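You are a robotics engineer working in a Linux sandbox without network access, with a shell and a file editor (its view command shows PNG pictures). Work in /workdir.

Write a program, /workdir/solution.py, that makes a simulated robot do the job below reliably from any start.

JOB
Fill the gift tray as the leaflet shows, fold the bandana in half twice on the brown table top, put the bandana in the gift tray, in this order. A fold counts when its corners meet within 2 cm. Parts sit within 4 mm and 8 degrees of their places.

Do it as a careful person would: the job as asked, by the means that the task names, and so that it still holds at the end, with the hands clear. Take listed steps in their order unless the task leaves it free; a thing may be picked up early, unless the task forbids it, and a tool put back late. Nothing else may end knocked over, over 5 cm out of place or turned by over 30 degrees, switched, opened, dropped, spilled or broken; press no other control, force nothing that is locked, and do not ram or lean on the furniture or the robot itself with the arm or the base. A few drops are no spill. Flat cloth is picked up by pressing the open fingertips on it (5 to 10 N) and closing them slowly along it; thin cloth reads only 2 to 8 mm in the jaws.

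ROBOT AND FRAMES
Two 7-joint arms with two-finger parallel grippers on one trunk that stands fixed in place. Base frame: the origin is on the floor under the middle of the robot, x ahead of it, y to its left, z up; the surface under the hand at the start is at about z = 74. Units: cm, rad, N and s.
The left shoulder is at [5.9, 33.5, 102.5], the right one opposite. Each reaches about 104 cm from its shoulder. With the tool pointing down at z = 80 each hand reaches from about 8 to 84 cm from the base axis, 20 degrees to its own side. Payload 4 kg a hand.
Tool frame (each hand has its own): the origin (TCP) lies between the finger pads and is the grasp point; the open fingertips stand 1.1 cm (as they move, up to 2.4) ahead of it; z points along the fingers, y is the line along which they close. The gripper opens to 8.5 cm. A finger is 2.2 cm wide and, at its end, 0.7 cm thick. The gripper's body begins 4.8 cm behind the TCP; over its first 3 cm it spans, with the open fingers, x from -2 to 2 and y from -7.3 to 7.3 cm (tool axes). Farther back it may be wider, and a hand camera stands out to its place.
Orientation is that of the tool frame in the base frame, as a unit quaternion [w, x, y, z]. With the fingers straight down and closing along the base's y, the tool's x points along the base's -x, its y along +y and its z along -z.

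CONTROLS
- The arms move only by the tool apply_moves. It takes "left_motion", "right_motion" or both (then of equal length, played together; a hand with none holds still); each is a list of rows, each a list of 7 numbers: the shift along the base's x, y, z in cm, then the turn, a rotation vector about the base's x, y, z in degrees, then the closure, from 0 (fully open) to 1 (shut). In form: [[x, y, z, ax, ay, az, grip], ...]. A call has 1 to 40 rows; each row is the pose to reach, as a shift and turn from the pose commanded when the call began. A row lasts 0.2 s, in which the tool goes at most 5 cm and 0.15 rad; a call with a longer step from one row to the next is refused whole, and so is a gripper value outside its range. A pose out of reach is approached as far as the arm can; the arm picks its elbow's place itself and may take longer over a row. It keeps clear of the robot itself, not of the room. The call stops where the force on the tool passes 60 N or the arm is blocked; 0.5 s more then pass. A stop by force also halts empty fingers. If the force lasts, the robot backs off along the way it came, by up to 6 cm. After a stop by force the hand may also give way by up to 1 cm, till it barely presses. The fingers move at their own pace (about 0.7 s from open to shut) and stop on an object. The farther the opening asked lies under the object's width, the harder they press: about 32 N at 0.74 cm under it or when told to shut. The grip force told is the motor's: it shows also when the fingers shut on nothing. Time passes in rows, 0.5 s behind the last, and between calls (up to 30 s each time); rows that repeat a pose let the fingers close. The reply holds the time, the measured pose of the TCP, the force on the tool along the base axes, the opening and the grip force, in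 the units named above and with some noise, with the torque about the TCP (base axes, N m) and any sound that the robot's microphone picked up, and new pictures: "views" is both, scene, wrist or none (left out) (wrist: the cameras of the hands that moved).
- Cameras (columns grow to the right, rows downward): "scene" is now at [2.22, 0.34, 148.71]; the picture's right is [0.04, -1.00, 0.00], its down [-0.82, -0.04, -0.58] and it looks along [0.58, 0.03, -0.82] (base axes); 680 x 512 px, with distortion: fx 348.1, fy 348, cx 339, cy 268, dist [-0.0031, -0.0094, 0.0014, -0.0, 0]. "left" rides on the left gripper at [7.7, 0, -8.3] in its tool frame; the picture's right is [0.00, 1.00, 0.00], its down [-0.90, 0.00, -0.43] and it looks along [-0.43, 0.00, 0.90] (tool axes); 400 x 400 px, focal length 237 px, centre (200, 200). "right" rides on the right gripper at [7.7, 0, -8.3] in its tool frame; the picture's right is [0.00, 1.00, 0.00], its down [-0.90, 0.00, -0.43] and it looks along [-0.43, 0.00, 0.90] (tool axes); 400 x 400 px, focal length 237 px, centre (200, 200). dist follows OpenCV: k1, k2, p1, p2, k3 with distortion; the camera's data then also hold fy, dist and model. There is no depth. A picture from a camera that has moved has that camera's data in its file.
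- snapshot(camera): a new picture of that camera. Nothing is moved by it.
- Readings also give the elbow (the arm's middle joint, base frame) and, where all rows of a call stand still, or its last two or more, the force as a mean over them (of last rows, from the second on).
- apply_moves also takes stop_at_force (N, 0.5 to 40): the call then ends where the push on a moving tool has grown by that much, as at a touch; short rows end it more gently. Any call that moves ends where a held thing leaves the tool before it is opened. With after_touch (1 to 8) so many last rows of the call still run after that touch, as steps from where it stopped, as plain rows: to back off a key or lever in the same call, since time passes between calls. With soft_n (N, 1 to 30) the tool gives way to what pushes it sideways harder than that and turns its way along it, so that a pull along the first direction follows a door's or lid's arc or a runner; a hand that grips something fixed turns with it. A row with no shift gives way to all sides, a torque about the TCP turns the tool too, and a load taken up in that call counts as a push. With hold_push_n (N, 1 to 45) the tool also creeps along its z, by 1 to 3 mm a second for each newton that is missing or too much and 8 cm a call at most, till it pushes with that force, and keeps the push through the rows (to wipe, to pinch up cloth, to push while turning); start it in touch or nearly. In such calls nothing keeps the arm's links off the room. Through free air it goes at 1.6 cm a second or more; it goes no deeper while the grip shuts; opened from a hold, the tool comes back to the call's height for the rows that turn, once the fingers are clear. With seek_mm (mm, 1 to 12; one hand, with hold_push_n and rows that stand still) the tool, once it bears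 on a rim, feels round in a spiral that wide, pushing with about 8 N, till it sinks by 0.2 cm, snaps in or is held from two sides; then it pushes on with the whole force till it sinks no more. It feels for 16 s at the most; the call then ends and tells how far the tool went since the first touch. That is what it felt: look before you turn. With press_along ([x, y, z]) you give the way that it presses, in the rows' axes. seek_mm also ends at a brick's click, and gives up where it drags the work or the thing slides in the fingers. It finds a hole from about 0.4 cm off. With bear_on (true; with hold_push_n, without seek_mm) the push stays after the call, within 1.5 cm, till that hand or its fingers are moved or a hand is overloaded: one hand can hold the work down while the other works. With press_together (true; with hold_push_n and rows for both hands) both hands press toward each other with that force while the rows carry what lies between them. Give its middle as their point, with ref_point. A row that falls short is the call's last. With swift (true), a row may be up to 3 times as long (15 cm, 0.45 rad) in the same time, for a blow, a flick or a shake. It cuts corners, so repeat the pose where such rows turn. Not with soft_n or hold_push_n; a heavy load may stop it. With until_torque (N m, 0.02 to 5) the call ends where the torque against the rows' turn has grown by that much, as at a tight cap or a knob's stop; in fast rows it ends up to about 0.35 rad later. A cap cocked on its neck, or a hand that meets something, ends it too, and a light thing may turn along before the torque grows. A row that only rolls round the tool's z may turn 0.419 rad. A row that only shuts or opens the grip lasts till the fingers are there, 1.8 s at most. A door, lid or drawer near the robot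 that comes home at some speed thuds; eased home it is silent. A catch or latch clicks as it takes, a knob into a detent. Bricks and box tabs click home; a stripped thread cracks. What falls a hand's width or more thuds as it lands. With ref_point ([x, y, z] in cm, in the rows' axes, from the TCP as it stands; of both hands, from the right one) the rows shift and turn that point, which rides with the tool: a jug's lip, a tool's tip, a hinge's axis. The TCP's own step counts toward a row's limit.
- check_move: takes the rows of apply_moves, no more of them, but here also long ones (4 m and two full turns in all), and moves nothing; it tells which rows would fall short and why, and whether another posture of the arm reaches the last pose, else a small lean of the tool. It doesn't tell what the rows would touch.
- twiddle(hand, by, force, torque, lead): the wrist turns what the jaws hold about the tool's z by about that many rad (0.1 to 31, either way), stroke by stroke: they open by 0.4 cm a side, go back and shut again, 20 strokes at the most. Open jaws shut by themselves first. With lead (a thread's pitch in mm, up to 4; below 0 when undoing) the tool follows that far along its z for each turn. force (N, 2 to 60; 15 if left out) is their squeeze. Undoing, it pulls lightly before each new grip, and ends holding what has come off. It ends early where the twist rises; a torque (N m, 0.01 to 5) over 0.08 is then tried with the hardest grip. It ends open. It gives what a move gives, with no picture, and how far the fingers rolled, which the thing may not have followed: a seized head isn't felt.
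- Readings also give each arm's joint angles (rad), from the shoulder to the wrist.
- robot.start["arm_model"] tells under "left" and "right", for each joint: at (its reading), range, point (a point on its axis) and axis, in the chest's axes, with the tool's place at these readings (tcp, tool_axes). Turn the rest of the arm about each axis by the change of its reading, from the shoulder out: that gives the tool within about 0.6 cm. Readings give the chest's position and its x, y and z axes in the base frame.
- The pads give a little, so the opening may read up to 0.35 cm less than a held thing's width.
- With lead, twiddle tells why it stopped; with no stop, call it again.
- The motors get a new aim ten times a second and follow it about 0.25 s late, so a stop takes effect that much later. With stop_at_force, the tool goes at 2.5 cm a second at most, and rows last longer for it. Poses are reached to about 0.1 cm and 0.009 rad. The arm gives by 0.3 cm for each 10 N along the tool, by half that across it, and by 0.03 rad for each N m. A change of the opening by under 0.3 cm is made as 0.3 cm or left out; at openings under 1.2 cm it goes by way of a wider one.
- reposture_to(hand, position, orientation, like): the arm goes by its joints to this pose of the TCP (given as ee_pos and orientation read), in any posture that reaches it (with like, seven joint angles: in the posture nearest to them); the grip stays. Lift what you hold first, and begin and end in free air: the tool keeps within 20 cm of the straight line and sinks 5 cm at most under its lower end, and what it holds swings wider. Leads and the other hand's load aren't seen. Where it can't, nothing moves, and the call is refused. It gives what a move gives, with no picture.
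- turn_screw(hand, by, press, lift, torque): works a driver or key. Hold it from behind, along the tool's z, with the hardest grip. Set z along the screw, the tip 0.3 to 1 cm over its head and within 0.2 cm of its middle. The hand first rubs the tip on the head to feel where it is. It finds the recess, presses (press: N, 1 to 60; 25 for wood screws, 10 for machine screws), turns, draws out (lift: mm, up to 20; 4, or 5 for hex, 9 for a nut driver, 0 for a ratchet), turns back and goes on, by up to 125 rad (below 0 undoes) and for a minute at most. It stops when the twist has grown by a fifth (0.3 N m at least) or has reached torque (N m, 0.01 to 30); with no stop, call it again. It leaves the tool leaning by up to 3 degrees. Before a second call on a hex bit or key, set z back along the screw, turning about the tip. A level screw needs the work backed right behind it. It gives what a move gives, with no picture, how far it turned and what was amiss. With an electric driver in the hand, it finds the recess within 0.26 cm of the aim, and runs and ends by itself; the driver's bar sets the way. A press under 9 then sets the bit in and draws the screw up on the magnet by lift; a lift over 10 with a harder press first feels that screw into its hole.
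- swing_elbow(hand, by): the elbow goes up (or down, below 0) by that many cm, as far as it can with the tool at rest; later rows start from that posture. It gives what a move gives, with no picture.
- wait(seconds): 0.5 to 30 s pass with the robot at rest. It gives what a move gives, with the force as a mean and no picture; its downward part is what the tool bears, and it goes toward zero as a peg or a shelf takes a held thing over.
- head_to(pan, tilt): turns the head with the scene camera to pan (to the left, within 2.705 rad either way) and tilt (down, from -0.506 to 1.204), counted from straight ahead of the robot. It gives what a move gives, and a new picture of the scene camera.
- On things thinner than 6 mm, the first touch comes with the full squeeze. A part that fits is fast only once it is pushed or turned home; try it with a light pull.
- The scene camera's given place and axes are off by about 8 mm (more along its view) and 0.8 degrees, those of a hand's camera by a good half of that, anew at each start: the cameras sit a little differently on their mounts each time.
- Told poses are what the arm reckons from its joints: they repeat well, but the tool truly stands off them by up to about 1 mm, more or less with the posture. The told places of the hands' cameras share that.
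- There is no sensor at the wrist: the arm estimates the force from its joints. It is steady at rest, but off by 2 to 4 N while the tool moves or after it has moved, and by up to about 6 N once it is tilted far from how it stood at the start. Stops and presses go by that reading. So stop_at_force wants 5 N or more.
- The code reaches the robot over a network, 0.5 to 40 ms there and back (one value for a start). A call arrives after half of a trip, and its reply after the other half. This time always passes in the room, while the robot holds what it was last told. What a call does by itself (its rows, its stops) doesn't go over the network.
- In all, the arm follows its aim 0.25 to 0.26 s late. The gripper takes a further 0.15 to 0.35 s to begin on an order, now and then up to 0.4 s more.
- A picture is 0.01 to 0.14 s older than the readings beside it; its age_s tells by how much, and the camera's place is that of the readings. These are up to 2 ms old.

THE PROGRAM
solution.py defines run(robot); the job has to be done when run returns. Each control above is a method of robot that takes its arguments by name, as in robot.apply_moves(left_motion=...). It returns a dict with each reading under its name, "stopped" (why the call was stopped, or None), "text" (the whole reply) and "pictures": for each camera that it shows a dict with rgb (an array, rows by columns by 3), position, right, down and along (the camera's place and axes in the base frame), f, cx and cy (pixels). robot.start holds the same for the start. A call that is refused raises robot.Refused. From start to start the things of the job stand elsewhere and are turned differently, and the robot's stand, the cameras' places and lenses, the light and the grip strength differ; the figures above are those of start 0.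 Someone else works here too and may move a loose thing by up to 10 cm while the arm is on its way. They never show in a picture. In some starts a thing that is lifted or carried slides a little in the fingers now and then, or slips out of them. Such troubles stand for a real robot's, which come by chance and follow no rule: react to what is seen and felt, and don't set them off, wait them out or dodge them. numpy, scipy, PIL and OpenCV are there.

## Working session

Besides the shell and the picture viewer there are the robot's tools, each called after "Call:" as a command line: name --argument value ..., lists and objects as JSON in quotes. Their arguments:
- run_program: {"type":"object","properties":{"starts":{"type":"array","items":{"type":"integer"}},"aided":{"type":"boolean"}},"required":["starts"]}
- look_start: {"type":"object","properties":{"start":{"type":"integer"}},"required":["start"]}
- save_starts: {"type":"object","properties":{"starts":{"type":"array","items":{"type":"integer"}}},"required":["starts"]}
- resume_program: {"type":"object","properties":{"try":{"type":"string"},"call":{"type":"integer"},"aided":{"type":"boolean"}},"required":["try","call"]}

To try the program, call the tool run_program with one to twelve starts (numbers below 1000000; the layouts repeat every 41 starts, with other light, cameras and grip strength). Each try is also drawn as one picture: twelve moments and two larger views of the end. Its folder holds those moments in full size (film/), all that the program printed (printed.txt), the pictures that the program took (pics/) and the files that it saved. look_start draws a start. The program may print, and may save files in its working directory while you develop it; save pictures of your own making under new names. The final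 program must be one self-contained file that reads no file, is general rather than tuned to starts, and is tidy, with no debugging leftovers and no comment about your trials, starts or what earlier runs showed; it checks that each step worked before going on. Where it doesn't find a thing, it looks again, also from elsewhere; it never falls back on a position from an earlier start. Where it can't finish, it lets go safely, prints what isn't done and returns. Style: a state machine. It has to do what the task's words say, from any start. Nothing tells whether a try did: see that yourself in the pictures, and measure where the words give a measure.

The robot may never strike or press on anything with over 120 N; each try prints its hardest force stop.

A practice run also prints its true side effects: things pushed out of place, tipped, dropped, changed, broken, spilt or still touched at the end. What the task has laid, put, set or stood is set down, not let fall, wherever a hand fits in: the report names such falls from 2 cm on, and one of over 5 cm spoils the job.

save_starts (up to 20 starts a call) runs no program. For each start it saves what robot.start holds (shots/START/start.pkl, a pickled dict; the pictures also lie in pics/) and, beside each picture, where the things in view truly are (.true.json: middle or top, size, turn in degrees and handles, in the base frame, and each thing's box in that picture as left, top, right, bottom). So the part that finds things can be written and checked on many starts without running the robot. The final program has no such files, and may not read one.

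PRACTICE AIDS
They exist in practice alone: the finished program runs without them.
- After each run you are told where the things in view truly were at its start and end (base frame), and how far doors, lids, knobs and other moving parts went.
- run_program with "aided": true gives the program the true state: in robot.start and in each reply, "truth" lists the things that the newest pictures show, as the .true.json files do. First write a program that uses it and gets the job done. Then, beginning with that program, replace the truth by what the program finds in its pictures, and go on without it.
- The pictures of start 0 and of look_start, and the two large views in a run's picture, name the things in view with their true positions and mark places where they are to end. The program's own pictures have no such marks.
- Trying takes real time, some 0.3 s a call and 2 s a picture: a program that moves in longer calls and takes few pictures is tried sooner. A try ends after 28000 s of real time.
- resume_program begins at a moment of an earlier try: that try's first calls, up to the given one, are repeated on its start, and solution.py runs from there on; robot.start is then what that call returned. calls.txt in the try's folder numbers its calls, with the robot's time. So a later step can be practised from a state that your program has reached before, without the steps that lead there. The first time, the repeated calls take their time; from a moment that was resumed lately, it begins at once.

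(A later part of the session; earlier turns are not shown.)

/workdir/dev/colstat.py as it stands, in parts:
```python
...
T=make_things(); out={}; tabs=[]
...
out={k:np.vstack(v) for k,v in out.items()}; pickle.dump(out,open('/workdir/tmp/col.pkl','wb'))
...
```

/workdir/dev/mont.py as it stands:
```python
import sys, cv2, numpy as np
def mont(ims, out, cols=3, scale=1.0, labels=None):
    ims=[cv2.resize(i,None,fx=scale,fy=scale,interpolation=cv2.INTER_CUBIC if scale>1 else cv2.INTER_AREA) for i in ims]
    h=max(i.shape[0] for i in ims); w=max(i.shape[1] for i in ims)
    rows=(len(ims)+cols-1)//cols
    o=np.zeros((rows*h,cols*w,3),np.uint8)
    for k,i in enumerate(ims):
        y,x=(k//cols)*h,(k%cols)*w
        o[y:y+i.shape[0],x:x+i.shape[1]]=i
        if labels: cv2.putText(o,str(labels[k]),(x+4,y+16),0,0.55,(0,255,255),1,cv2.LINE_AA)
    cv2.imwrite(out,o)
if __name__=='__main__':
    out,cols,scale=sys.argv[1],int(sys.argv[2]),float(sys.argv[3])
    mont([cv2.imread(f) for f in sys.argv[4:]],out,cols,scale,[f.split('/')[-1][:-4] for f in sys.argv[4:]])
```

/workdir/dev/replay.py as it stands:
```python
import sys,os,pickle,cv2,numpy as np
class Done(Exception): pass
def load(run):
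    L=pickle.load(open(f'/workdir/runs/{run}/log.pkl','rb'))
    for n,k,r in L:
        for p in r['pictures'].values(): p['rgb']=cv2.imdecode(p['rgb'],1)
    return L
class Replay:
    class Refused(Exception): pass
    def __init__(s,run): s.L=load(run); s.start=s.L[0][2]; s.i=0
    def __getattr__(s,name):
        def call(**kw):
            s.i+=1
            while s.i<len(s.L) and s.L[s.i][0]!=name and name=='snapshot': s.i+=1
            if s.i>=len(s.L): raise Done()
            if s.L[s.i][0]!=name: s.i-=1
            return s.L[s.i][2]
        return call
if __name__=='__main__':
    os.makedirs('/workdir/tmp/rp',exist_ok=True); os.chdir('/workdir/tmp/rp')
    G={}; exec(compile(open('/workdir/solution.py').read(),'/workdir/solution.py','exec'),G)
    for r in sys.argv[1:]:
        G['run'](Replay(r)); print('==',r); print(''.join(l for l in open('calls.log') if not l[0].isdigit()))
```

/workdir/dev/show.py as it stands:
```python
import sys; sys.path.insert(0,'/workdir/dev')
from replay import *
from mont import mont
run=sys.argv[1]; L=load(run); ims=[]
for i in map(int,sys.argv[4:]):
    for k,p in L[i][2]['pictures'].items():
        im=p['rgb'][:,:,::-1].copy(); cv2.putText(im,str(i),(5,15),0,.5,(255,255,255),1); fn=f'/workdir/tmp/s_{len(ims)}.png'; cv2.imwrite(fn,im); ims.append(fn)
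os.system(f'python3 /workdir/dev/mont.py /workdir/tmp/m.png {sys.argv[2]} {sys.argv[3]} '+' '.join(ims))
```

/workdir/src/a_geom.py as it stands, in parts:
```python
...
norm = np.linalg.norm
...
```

Call:
run_program --starts '[2,3,4,6,8,9]' --aided true

```text
start 2: the program ran to its end; ended at 119 s after 40 calls; force stops 0; side effects: gift divider is still touched; picture: runs/016_start2/film.png
truly, at the start (base frame, cm): gift tray middle [57.9, -38.6, 75.5], turned 36.0 degrees; divider bar middle [71.0, -6.2, 75.8], turned -79.0 degrees; velvet insert middle [60.9, -7.8, 77.3], turned 102.0 degrees; yellow miniature middle [45.5, -16.4, 76.5], turned -23.0 degrees; green miniature middle [59.6, 6.5, 76.5], turned -171.0 degrees; blue miniature middle [46.6, -8.0, 76.5], turned 9.0 degrees; pink miniature middle [78.3, -12.4, 76.5], turned -88.0 degrees; hand cream pot middle [45.3, -1.7, 75.6], turned 156.0 degrees; gold scarf ring middle [52.1, 4.0, 74.7], turned -161.0 degrees; silver scarf ring middle [52.9, -16.5, 74.7], turned 4.0 degrees; bandana middle [62.0, 34.2, 74.2], its own corners [[40.9, 42.9, 74.2], [52.7, 13.5, 74.1], [83.3, 24.7, 74.3], [71.4, 55.6, 74.1]], 94% lying open; brown table top top [75.5, 2.0, 74.0], turned -90.0 degrees; gift tray top [60.2, -41.6, 74.4], turned 36.0 degrees
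truly, at the end (base frame, cm): gift tray middle [58.1, -38.4, 75.5], turned 36.0 degrees; divider bar middle [54.2, -32.8, 76.6], turned 36.0 degrees; velvet insert middle [60.9, -7.8, 77.3], turned 102.0 degrees; yellow miniature middle [45.5, -16.4, 76.5], turned -23.0 degrees; green miniature middle [59.6, 6.5, 76.5], turned -171.0 degrees; blue miniature middle [46.6, -8.0, 76.5], turned 9.0 degrees; pink miniature middle [78.3, -12.4, 76.5], turned -88.0 degrees; hand cream pot middle [45.3, -1.7, 75.6], turned 156.0 degrees; gold scarf ring middle [52.1, 4.0, 74.7], turned -161.0 degrees; silver scarf ring middle [52.9, -16.5, 74.7], turned 4.0 degrees; bandana middle [62.0, 34.2, 74.2], its own corners [[40.9, 42.9, 74.2], [52.7, 13.5, 74.1], [83.3, 24.7, 74.3], [71.4, 55.6, 74.1]], 94% lying open; brown table top top [75.5, 2.0, 74.0], turned -90.0 degrees; gift tray top [60.3, -41.4, 74.4], turned 36.0 degrees; leaflet middle [98.0, -25.3, 87.3], turned -82.0 degrees
<run_path>.Trouble: the divider does not go in
! rim divider 0 0.43
! rim divider 1 0.49
! rim divider 2 0.48

start 3: the program ran to its end; ended at 114 s after 39 calls; force stops 0; side effects: gift divider is still touched; picture: runs/016_start3/film.png
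truly, at the start (base frame, cm): gift tray middle [53.8, -55.0, 75.5], turned 113.0 degrees; divider bar middle [66.0, -17.8, 75.8], turned -89.0 degrees; velvet insert middle [73.2, -14.7, 77.3], turned 86.0 degrees; yellow miniature middle [43.3, -34.6, 76.5], turned -137.0 degrees; green miniature middle [50.1, -20.1, 76.5], turned -103.0 degrees; blue miniature middle [50.8, -27.3, 76.5], turned -113.0 degrees; pink miniature middle [54.1, -16.8, 76.5], turned 137.0 degrees; hand cream pot middle [56.7, -23.3, 75.6], turned 67.0 degrees; gold scarf ring middle [56.0, -31.5, 74.7], turned -102.0 degrees; silver scarf ring middle [60.9, -17.7, 74.7], turned 17.0 degrees; bandana middle [53.4, 17.0, 74.2], its own corners [[33.7, 28.6, 74.2], [41.2, -2.3, 74.1], [73.1, 4.5, 74.3], [65.8, 36.7, 74.1]], 94% lying open; brown table top top [70.5, -13.0, 74.0], turned -90.0 degrees; gift tray top [57.3, -53.5, 74.4], turned 113.0 degrees
truly, at the end (base frame, cm): gift tray middle [54.1, -55.4, 75.5], turned 114.0 degrees; divider bar middle [48.0, -57.8, 77.5], turned -67.0 degrees; velvet insert middle [73.2, -14.7, 77.3], turned 86.0 degrees; yellow miniature middle [43.3, -34.6, 76.5], turned -137.0 degrees; green miniature middle [50.1, -20.1, 76.5], turned -103.0 degrees; blue miniature middle [50.8, -27.3, 76.5], turned -113.0 degrees; pink miniature middle [54.1, -16.8, 76.5], turned 137.0 degrees; hand cream pot middle [56.7, -23.3, 75.6], turned 67.0 degrees; gold scarf ring middle [56.0, -31.5, 74.7], turned -102.0 degrees; silver scarf ring middle [60.9, -17.7, 74.7], turned 17.0 degrees; bandana middle [53.4, 17.0, 74.2], its own corners [[33.7, 28.6, 74.2], [41.2, -2.3, 74.1], [73.1, 4.5, 74.3], [65.8, 36.7, 74.1]], 94% lying open; brown table top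 top [70.5, -13.0, 74.0], turned -90.0 degrees; gift tray top [57.5, -53.8, 74.4], turned 114.0 degrees
<run_path>.Trouble: the divider does not go in
! rim divider 0 1.11
! rim divider 1 1.09
! rim divider 2 1.12

start 4: the program ran to its end; ended at 263 s after 162 calls; force stops 0; side effects: none; picture: runs/016_start4/film.png
truly, at the start (base frame, cm): gift tray middle [54.1, -40.3, 75.5], turned -77.0 degrees; divider bar middle [67.7, -5.9, 75.8], turned -126.0 degrees; velvet insert middle [55.6, -8.3, 77.3], turned -95.0 degrees; yellow miniature middle [46.8, -5.8, 76.5], turned -23.0 degrees; green miniature middle [47.2, 5.7, 76.5], turned 117.0 degrees; blue miniature middle [38.1, -6.5, 76.5], turned -92.0 degrees; pink miniature middle [32.9, -8.4, 76.5], turned 49.0 degrees; hand cream pot middle [31.9, -25.4, 75.6], turned 174.0 degrees; gold scarf ring middle [40.0, -19.1, 74.7], turned -101.0 degrees; silver scarf ring middle [40.2, -11.8, 74.7], turned -144.0 degrees; bandana middle [53.0, 27.7, 74.2], its own corners [[35.7, 42.7, 74.2], [37.5, 10.9, 74.1], [70.1, 11.9, 74.3], [68.7, 44.9, 74.1]], 94% lying open; brown table top top [65.5, -3.0, 74.0], turned -90.0 degrees; gift tray top [50.4, -41.1, 74.4], turned -77.0 degrees
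truly, at the end (base frame, cm): gift tray middle [54.6, -40.6, 75.5], turned -77.0 degrees; divider bar middle [61.2, -39.1, 76.2], turned 103.0 degrees; velvet insert middle [65.3, -38.3, 77.7], turned -77.0 degrees; yellow miniature middle [63.5, -30.3, 79.1], turned -78.0 degrees; green miniature middle [64.2, -33.3, 79.1], turned 103.0 degrees; blue miniature middle [64.8, -36.3, 79.1], turned -77.0 degrees; pink miniature middle [65.6, -39.4, 79.1], turned -77.0 degrees; hand cream pot middle [66.4, -42.9, 78.2], turned 166.0 degrees; gold scarf ring middle [67.2, -46.5, 78.9], turned -111.0 degrees; silver scarf ring middle [67.2, -46.5, 80.4], turned -163.0 degrees; bandana middle [53.0, 27.7, 74.2], its own corners [[35.7, 42.7, 74.2], [37.5, 10.9, 74.1], [70.1, 11.9, 74.3], [68.7, 44.9, 74.1]], 94% lying open; brown table top top [65.5, -3.0, 74.0], turned -90.0 degrees; gift tray top [50.9, -41.4, 74.4], turned -77.0 degrees
ok

start 6: the program ran to its end; ended at 113 s after 53 calls; force stops 0; side effects: none; picture: runs/016_start6/film.png
truly, at the start (base frame, cm): gift tray middle [46.6, -37.0, 75.5], turned -1.0 degrees; divider bar middle [63.5, -8.4, 75.8], turned -95.0 degrees; velvet insert middle [74.1, -13.0, 77.3], turned 92.0 degrees; yellow miniature middle [48.3, -6.3, 76.5], turned -13.0 degrees; green miniature middle [37.8, 6.6, 76.5], turned -37.0 degrees; blue miniature middle [56.2, -19.3, 76.5], turned 51.0 degrees; pink miniature middle [56.2, -8.5, 76.5], turned 29.0 degrees; hand cream pot middle [58.0, 2.3, 75.6], turned -145.0 degrees; gold scarf ring middle [66.6, -24.9, 74.7], turned 102.0 degrees; silver scarf ring middle [48.9, -13.6, 74.7], turned 138.0 degrees; bandana middle [55.3, 28.9, 74.2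], its own corners [[36.1, 41.3, 74.2], [42.3, 10.2, 74.1], [74.4, 15.6, 74.3], [68.5, 48.1, 74.1]], 94% lying open; brown table top top [70.5, -3.0, 74.0], turned -90.0 degrees; gift tray top [46.6, -40.8, 74.4], turned -1.0 degrees
truly, at the end (base frame, cm): gift tray middle [47.0, -36.8, 75.5], turned -1.0 degrees; divider bar middle [47.1, -30.1, 76.2], turned 179.0 degrees; velvet insert middle [78.3, -4.6, 77.3], turned 91.0 degrees; yellow miniature middle [48.3, -6.3, 76.5], turned -13.0 degrees; green miniature middle [37.8, 6.6, 76.5], turned -37.0 degrees; blue miniature middle [56.2, -19.3, 76.5], turned 51.0 degrees; pink miniature middle [56.2, -8.5, 76.5], turned 29.0 degrees; hand cream pot middle [58.0, 2.3, 75.6], turned -145.0 degrees; gold scarf ring middle [66.6, -24.9, 74.7], turned 102.0 degrees; silver scarf ring middle [48.9, -13.6, 74.7], turned 138.0 degrees; bandana middle [55.3, 28.9, 74.2], its own corners [[36.1, 41.3, 74.2], [42.3, 10.2, 74.1], [74.4, 15.6, 74.3], [68.5, 48.1, 74.1]], 94% lying open; brown table top top [70.5, -3.0, 74.0], turned -90.0 degrees; gift tray top [46.9, -40.6, 74.4], turned -1.0 degrees; leaflet middle [90.9, -26.3, 87.3], turned -96.0 degrees
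ok
! lost insert
! not seated insert

start 8: the program ran to its end; ended at 251 s after 159 calls; force stops 0; side effects: none; picture: runs/016_start8/film.png
truly, at the start (base frame, cm): gift tray middle [57.8, -48.9, 75.5], turned 6.0 degrees; divider bar middle [66.5, -15.0, 75.8], turned -90.0 degrees; velvet insert middle [61.4, -8.3, 77.3], turned -91.0 degrees; yellow miniature middle [72.1, -7.2, 76.5], turned -56.0 degrees; green miniature middle [41.7, -20.8, 76.5], turned -118.0 degrees; blue miniature middle [54.8, -22.7, 76.5], turned 40.0 degrees; pink miniature middle [43.1, -3.2, 76.5], turned -115.0 degrees; hand cream pot middle [49.6, -17.1, 75.6], turned -45.0 degrees; gold scarf ring middle [38.4, -13.3, 74.7], turned 14.0 degrees; silver scarf ring middle [35.6, -1.4, 74.7], turned 111.0 degrees; bandana middle [59.6, 22.9, 74.2], its own corners [[39.4, 33.6, 74.2], [48.2, 3.1, 74.1], [79.8, 11.2, 74.3], [71.1, 43.1, 74.1]], 94% lying open; brown table top top [70.5, -8.0, 74.0], turned -90.0 degrees; gift tray top [58.2, -52.6, 74.4], turned 6.0 degrees; leaflet middle [86.3, -37.3, 87.3], turned -77.0 degrees
truly, at the end (base frame, cm): gift tray middle [58.2, -48.4, 75.5], turned 6.0 degrees; divider bar middle [57.5, -41.6, 76.2], turned -174.0 degrees; velvet insert middle [57.2, -37.5, 77.7], turned 6.0 degrees; yellow miniature middle [49.0, -38.3, 79.1], turned 7.0 degrees; green miniature middle [52.1, -38.0, 79.1], turned -174.0 degrees; blue miniature middle [55.1, -37.7, 79.1], turned 6.0 degrees; pink miniature middle [58.2, -37.3, 79.1], turned -174.0 degrees; hand cream pot middle [61.8, -37.0, 78.2], turned -50.0 degrees; gold scarf ring middle [65.5, -36.5, 78.9], turned 13.0 degrees; silver scarf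 ring middle [65.5, -36.5, 80.4], turned 104.0 degrees; bandana middle [59.6, 22.9, 74.2], its own corners [[39.4, 33.6, 74.2], [48.2, 3.1, 74.1], [79.8, 11.2, 74.3], [71.1, 43.1, 74.1]], 94% lying open; brown table top top [70.5, -8.0, 74.0], turned -90.0 degrees; gift tray top [58.6, -52.1, 74.4], turned 6.0 degrees
ok

start 9: the program ran to its end; ended at 143 s after 87 calls; force stops 0; side effects: gift scent yellow is still touched; picture: runs/016_start9/film.png
truly, at the start (base frame, cm): gift tray middle [51.5, -42.2, 75.5], turned 81.0 degrees; divider bar middle [62.1, -12.8, 75.8], turned -87.0 degrees; velvet insert middle [55.1, -13.9, 77.3], turned -96.0 degrees; yellow miniature middle [30.9, -15.3, 76.5], turned -148.0 degrees; green miniature middle [36.0, -12.3, 76.5], turned -60.0 degrees; blue miniature middle [70.9, -17.2, 76.5], turned -170.0 degrees; pink miniature middle [72.3, -12.8, 76.5], turned -102.0 degrees; hand cream pot middle [40.0, -24.3, 75.6], turned -89.0 degrees; gold scarf ring middle [44.2, -12.0, 74.7], turned 147.0 degrees; silver scarf ring middle [43.2, -0.3, 74.7], turned 105.0 degrees; bandana middle [54.0, 23.3, 74.2], its own corners [[33.1, 32.6, 74.2], [44.1, 2.8, 74.1], [74.9, 13.1, 74.3], [64.1, 44.3, 74.1]], 94% lying open; brown table top top [65.5, -8.0, 74.0], turned -90.0 degrees; gift tray top [55.3, -42.8, 74.4], turned 81.0 degrees
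truly, at the end (base frame, cm): gift tray middle [51.3, -41.6, 75.5], turned 81.0 degrees; divider bar middle [44.6, -40.5, 76.2], turned -99.0 degrees; velvet insert middle [40.5, -39.8, 77.7], turned 81.0 degrees; yellow miniature middle [39.1, -47.7, 80.7], turned 81.0 degrees; green miniature middle [36.0, -12.3, 76.5], turned -60.0 degrees; blue miniature middle [70.9, -17.2, 76.5], turned -170.0 degrees; pink miniature middle [72.3, -12.8, 76.5], turned -102.0 degrees; hand cream pot middle [40.0, -24.3, 75.6], turned -89.0 degrees; gold scarf ring middle [44.2, -12.0, 74.7], turned 147.0 degrees; silver scarf ring middle [43.2, -0.3, 74.7], turned 105.0 degrees; bandana middle [54.0, 23.3, 74.2], its own corners [[33.1, 32.6, 74.2], [44.1, 2.8, 74.1], [74.9, 13.1, 74.3], [64.1, 44.3, 74.1]], 94% lying open; brown table top top [65.5, -8.0, 74.0], turned -90.0 degrees; gift tray top [55.0, -42.2, 74.4], turned 81.0 degrees
<run_path>.Trouble: the yellow does not go in
! rim yellow 0 1.96
! rim yellow 1 0.47
! rim yellow 2 0.5
! rim yellow 3 2.02
! rim yellow 4 0.51
! rim yellow 5 2.03
! rim yellow 6 2.04
```

```bash
cd /workdir && L(){ cut -c1-${3:-135} runs/$1/calls.log | sed -n "$2"; }; L 016_start2 '/take/,/rim divider 0/p' | grep -v snaps; L 016_start3 '/take/,/rim divider 0/p' | grep -v snaps; L 016_start6 '/plan insert/,$p' | grep -v '^[0-9]';  L 016_start9 '/plan yellow/,/rim yellow 1/p' | grep -v '^[0-9]'; python3 dev/show.py 016_start6 4 1 $(grep snaps runs/016_start6/calls.log | awk '{print $1}' | tail -4); cp tmp/m.png tmp/m1.png; python3 dev/show.py 016_start9 4 1 $(grep snaps runs/016_start9/calls.log | awk '{print $1}' | sed -n '13,16p'); python3 -c "
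import cv2,numpy as np
a,c=[cv2.imread('/workdir/tmp/'+f) for f in ('m1.png','m.png')]
cv2.imwrite('/workdir/tmp/m.png',np.vstack([a,c]))"
```

```text
  take [-0.02 -0.05 -0.28] width 1.21 44.6
23 apply t51.3 r97  r[2] [71.39 -8.55 78.68] F[-0.5, -0.6, -1.8] w1.21 g43.8 q[-0.6  1.4 -1.9] 
24 apply t55.6 r104  r[19] [ 55.57 -31.69  90.25] F[-1.3, -0.9, -1.1] w1.21 g44.1 q[-1.1  1.2 -0. ] 
  held 49 0.89 [ 0.07 -0.01  0.  ] [-0.07  2.24 -0.06] host 55 0.79 [ 0.05  0.01 -0.03] [ 0.03 -0.   -0.13]
26 apply t57.4 r110  r[6] [ 55.75 -31.67  82.09] F[-0.8, -0.5, -1.0] w1.21 g44.0 q[-1.   1.1 -0.1] 
27 apply t58.4 r113  r[2] [ 55.67 -31.72  80.68] F[-0.5, -2.4, -2.0] w1.21 g43.9 q[-1.   1.2 -0.1] 
28 apply t66.9 r128 stop_at_force=14 r[40] [ 56.1  -31.51  79.98] F[-0.9, -0.7, -0.5] w1.21 g44.0 q[-1.   1.2 -0.1] 
29 apply t74.5 r145 stop_at_force=14 r[35] [ 55.91 -31.44  79.59] F[-1.5, 0.1, 1.1] w1.21 g44.1 q[-1.   1.1 -0.1] 
30 apply t76.9 r151 stop_at_force=6 r[11] [ 56.04 -31.51  77.91] F[-1.2, 0.3, -0.1] w1.21 g43.9 q[-0.9  1.  -0.1] stopped in row 9 (rig
  seat divider [-0.   -0.05  0.43] True [-1.2, 0.3, -0.1] [0.05, -0.36, 0.05]
! rim divider 0 0.43
  take [-0.02 -0.1  -0.05] width 1.2 38.0
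22 apply t48.9 r89  r[2] [ 66.1  -20.18  78.91] F[-0.7, 1.2, -0.9] w1.2 g37.4 q[ 0.5  1.1 -1.5] 
23 apply t52.4 r97  r[14] [ 48.82 -59.64  90.36] F[0.4, 2.3, 0.0] w1.2 g37.7 q[ 0.5  1.1 -0.4] 
  held 41 0.87 [ 0.11 -0.01 -0.  ] [-0.02  1.94 -0.05] host 66 0.87 [-0.01 -0.06 -0.  ] [-0.02 -0.    0.11]
25 apply t54.3 r101  r[6] [ 48.76 -59.59  82.36] F[0.6, -0.1, 0.5] w1.2 g38.0 q[ 0.4  0.9 -0.3] 
26 apply t55.2 r103  r[2] [ 48.8  -59.64  80.98] F[-0.4, 0.1, 1.0] w1.2 g37.7 q[ 0.4  1.  -0.3] 
27 apply t63.8 r116 stop_at_force=14 r[40] [ 48.89 -59.95  80.16] F[-0.6, 2.0, 0.1] w1.2 g37.4 q[ 0.4  0.9 -0.3] 
28 apply t71.3 r129 stop_at_force=14 r[35] [ 48.94 -60.02  79.83] F[1.5, -0.1, 2.9] w1.2 g38.4 q[ 0.4  0.9 -0.3] 
29 apply t73.3 r134 stop_at_force=6 r[11] [ 48.95 -60.03  78.81] F[-0.2, 0.8, 2.2] w1.2 g37.9 q[ 0.4  0.9 -0.3] stopped in row 7 (right
  seat divider [ 0.01 -0.02  1.11] True [-0.2, 0.8, 2.2] [0.18, -0.1, 0.12]
! rim divider 0 1.11
  plan insert 5.3 [0.   0.   4.75] lean [12.    0.41] [0.04 0.02] yaw 272 179
  devise 0.4
  confirm insert 33 0.09 [-0.13  0.05  0.  ]
  found insert 21442 0.97 289 0.97 [76.43 -7.31 73.99] 91.2
  confirm insert 289 0.97 [ 0.   -0.   -0.01]
  plan insert 6.1 [0.   0.   4.75] lean [12.    0.26] [0.04 0.02] yaw 271 179
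  devise 0.2
  confirm insert 43 0.12 [-0.28 -0.2   0.  ]
  found insert 22820 0.98 205 0.69 [77.52 -1.35 74.  ] 91.2
  found insert 5706 0.79 75 0.2 [ 77.37 -12.11  74.  ] -88.7
! lost insert
  found insert 4783 0.98 332 1.0 [77.61 -4.53 74.  ] 91.1
  plan insert 7.6 [0.   0.   4.75] lean [22.    0.42] [0.04 0.02] yaw 271 179
  devise 0.3
  confirm insert 345 0.95 [-0.02  0.06 -0.02]
  confirm insert 345 0.95 [ 0.   -0.   -0.01]
  take [-0.    0.04  0.03] width 5.24 0.0
  held 63 0.26 [-0.02 -0.01 -0.01] [ 0.   -0.82  0.39] host 12 1.0 [-0.05  0.   -0.01] [ 0.   -0.    0.05]
  seat insert [-0.03  0.05 -0.03] False [-0.3, 0.4, 0.2] [-0.04, 0.0, -0.12]
  confirm tray 19 0.95 [-0.06 -0.25 -0.  ]
  confirm insert 126 0.39 [ 0.2 -0.  -0. ]
  sits insert [ 0. -0.  0.]
! not seated insert
  plan yellow 1.3 [0.  0.  4.4] lean [0. 0.] [-0.    0.03] yaw 212 81
  devise 0.3
  confirm yellow 75 0.99 [-0.01  0.04 -0.  ]
  confirm green 64 0.84 [-0.01  0.08 -0.  ]
  confirm pot 48 0.98 [0.04 0.03 0.  ]
  confirm yellow 75 0.99 [-0. -0. -0.]
  take [ 0.03  0.02 -0.01] width 1.6 19.7
  held 40 0.83 [ 0.21  0.06 -0.03] [0.06 0.73 0.1 ] host 107 0.97 [0.02 0.01 0.02] [ 0.01 -0.01  0.16]
  held 39 0.81 [ 0.01  0.01 -0.02] [-0.09  0.05  0.04] host 94 0.94 [ 0.03  0.   -0.  ] [-0.02  0.01 -0.15]
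  seat yellow [0.07 0.   1.96] True [-0.4, -1.4, 0.9] [0.19, -0.21, 0.05]
! rim yellow 0 1.96
  held 40 0.83 [-0.    0.01 -0.02] [-0.04  0.02  0.02] host 89 0.9 [-0.   -0.02  0.01] [-0.01  0.   -0.04]
  seat yellow [0.01 0.01 0.47] True [0.1, -1.7, 1.4] [0.25, -0.02, 0.03]
! rim yellow 1 0.47
```

View /workdir/tmp/m.png

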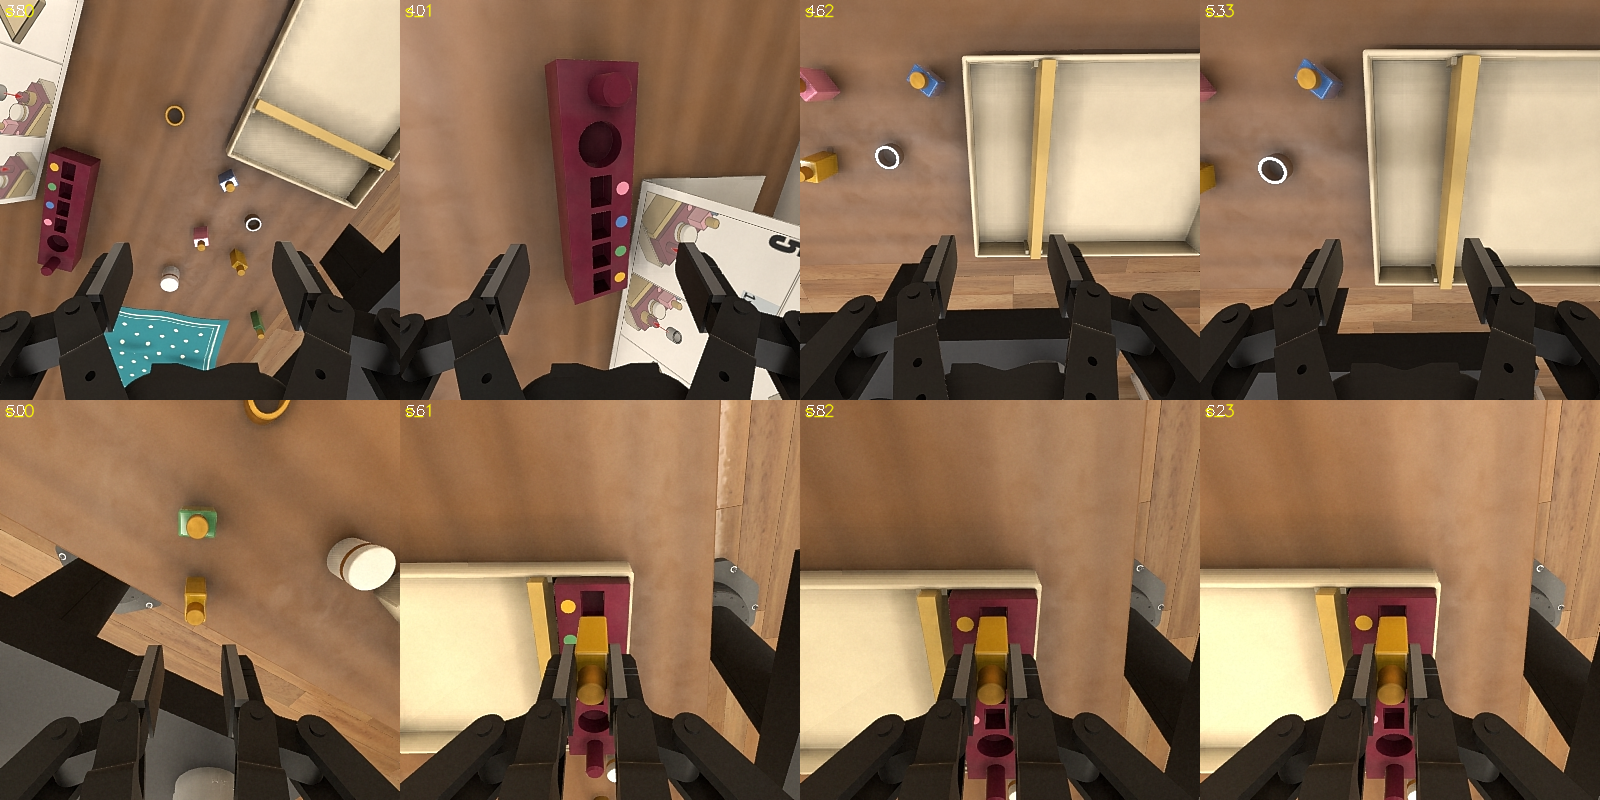

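```bash
cd /workdir && cat > dev/slides.py <<'EOF'
import sys,pickle,numpy as np
from scipy.spatial.transform import Rotation
np.set_printoptions(precision=2,suppress=True)
for run in sys.argv[1:]:
    L=pickle.load(open(f'/workdir/runs/{run}/log.pkl','rb')); out={}
    for i,(n,k,r) in enumerate(L):
        if 'right_ee_pos' in r: last=r
        if n=='snapshot' and 'truth' in r and last['right_grasp_force']>3:
            w,x,y,z=last['right_orientation']; R=Rotation.from_quat([x,y,z,w]).as_matrix(); p=np.array(last['right_ee_pos'])
            ts=[t for t in r['truth'] if 'centre' in t and 'tray' not in t['name']]
            t=min(ts,key=lambda t:np.linalg.norm(t['centre']-p))
            out.setdefault(t['name'].split()[0],[]).append(f"{i}:{R.T@(t['centre']-p)}t{t.get('tilt')}")
    print(run)
    for k,v in out.items(): print('  ',k,' '.join(v[:2]))
EOF
python3 dev/slides.py 016_start9 016_start8 016_start4 016_start2 016_start3 015_start5 013_start0
```

```text
016_start9
   divider 24:[-2.22  0.04  1.72]t0
   velvet 41:[0.02 0.01 1.49]t0
   yellow 56:[ 0.2 -0.   2.2]t1 58:[0.16 0.03 2.21]t2
016_start8
   divider 23:[ 4.97 -0.04  1.79]t0
   velvet 39:[-0.01  0.01  1.44]t0
   yellow 54:[0.15 0.01 1.9 ]t1 56:[0.09 0.02 1.91]t1
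   green 70:[0.09 0.02 1.92]t0 72:[0.05 0.   2.01]t1
   blue 86:[ 0.1  -0.03  1.8 ]t1 88:[ 0.1  -0.03  1.85]t1
   pink 102:[ 0.1  -0.06  1.93]t0 104:[ 0.05 -0.01  1.94]t1
   hand 118:[ 0.15 -0.04  2.54]t1 120:[ 0.12 -0.02  2.57]t1
   gold 134:[0.06 0.02 1.99]t1 136:[0.04 0.02 1.99]t0
   silver 150:[0.16 0.06 1.9 ]t0 152:[0.1  0.01 1.84]t0
016_start4
   divider 24:[-2.11  0.06  1.27]t0
   velvet 41:[0.   0.01 1.5 ]t0
   yellow 56:[ 0.04 -0.04  1.89]t1 58:[ 0.05 -0.03  1.94]t1
   green 72:[0.04 0.04 1.92]t0 74:[0.02 0.01 1.95]t0
   blue 89:[-0.03  0.01  1.88]t0 91:[-0.04  0.    1.85]t0
   pink 105:[0.08 0.04 1.84]t0 107:[0.14 0.   1.92]t0
   hand 121:[ 0.1  -0.03  2.9 ]t1 123:[0.2  0.02 2.88]t1
   gold 137:[-0.04  0.03  1.92]t0 139:[-0.04  0.03  1.93]t0
   silver 153:[-0.01 -0.    1.87]t1 155:[0.07 0.06 1.9 ]t0
016_start2
   divider 25:[-2.28 -0.03  1.45]t0
016_start3
   divider 24:[-2.45  0.1   1.67]t0
015_start5
   divider 24:[-0.14  0.06  1.73]t0
   velvet 40:[-0.1   0.03  1.44]t0
   yellow 55:[0.09 0.1  2.11]t1 57:[0.1  0.12 2.14]t1
   green 91:[-0.16  0.01  1.86]t1 93:[-0.14  0.03  1.89]t1
   blue 107:[-0.01  0.05  1.84]t0 109:[0.05 0.09 1.81]t0
   pink 123:[0.03 0.04 1.69]t1 125:[0.   0.09 1.75]t2
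   hand 139:[-0.07  0.08  2.57]t0 141:[-0.07  0.06  2.54]t0
   gold 155:[-0.18  0.07  1.94]t0 157:[-0.18  0.09  1.96]t0
   silver 171:[-0.14  0.08  2.08]t1 173:[-0.19  0.09  2.15]t1
013_start0
   divider 24:[ 2.65 -0.07  1.6 ]t0 26:[ 2.65 -0.03  1.59]t1
   velvet 42:[0.05 0.06 1.45]t0 44:[-0.01  0.13  1.53]t0
   yellow 60:[-0.06  0.02  1.87]t0 62:[-0.06 -0.01  1.91]t1
   green 78:[ 0.1  -0.02  2.  ]t1 80:[ 0.14 -0.03  2.02]t0
   blue 96:[ 0.13 -0.06  1.91]t1 98:[ 0.14 -0.08  1.99]t0
   pink 114:[ 0.15 -0.01  1.92]t0 116:[ 0.13 -0.08  1.96]t0
   hand 132:[ 0.1  -0.1   2.59]t0 134:[ 0.06 -0.01  2.62]t1
   gold 148:[ 0.06 -0.02  1.94]t0 150:[ 0.12 -0.06  1.96]t0
   silver 166:[-0.07 -0.01  1.96]t0 168:[-0.01 -0.04  1.96]t0
```

```bash
cd /workdir && cat dev/truth.py && cat > tmp/t.py <<'EOF'
import json,glob,numpy as np
np.set_printoptions(precision=1,suppress=True)
S=np.array([5.9,-33.5])
for s in range(40):
    T=json.load(open(glob.glob(f'shots/{s}/pics/*scene.true.json')[0])); T=T if isinstance(T,list) else T['things']
    g=lambda n,k='centre':[t for t in T if n in t['name'] and k in t]
    tr=g('tray'); tb=g('brown table','top')
    if not tr: continue
    tr=tr[0]; c=np.array(tr['centre'][:2]); a=np.radians(tr['yaw']); R=np.array([[np.cos(a),-np.sin(a)],[np.sin(a),np.cos(a)]])
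    d=[np.linalg.norm(c+R@p-S) for p in ([-8.2,10.86],[8.4,10.86],[0,-3.9])]
    cor=np.array([c+R@[i*10.9,j*14.2] for i in(-1,1) for j in(-1,1)])
    edge=tb[0]['top'][0]-36.5
    ins=g('insert'); dv=g('divider')
    f=lambda t:(round(np.linalg.norm(np.array(t[0]['centre'][:2])-S)),int(t[0]['yaw'])) if t else None
    if max(d)>69: print(s,c,tr['yaw'],np.array(d),'room to edge',round(cor[:,0].min()-edge,1),'ins',f(ins),'div',f(dv))
EOF
python3 tmp/t.py
```

```text
import json, glob, numpy as np
def truth(s):
    t={}
    for c in ['scene','left','right']:
        for th in json.load(open(f'/workdir/shots/{s}/pics/000_{c}.true.json'))['things']:
            t[th['name']+('_top' if 'top' in th else '')]=th
    return t
7 [ 71.5 -43.1] -87.0 [76.  78.8 62.5] room to edge 12.7 ins (63, -87) div (72, -85)
14 [ 70.1 -54. ] 91.0 [60.8 54.6 71.1] room to edge 6.7 ins (68, -94) div (85, -89)
16 [ 68.5 -52.2] 162.0 [74.1 57.7 65.5] room to edge 9.7 ins (61, -92) div (76, 94)
17 [ 71.4 -57.4] -89.0 [77.8 83.  66.1] room to edge 13.0 ins (64, -84) div (71, -90)
24 [ 66.5 -36.8] -18.0 [57.  72.1 59.8] room to edge 7.7 ins (72, -70) div (85, -77)
25 [ 71.8 -50.7] -75.0 [74.5 81.7 64.7] room to edge 6.3 ins (67, -78) div (80, -94)
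27 [ 63.5 -60.8] 166.0 [74.5 58.9 63.1] room to edge 10.5 ins (58, 93) div (65, -88)
29 [ 70.  -55.9] -68.0 [71.9 81.6 65. ] room to edge 8.8 ins (65, -83) div (74, 92)
32 [ 65.1 -45. ] -168.0 [72.4 58.3 58.9] room to edge 12.5 ins (64, -79) div (70, -90)
```

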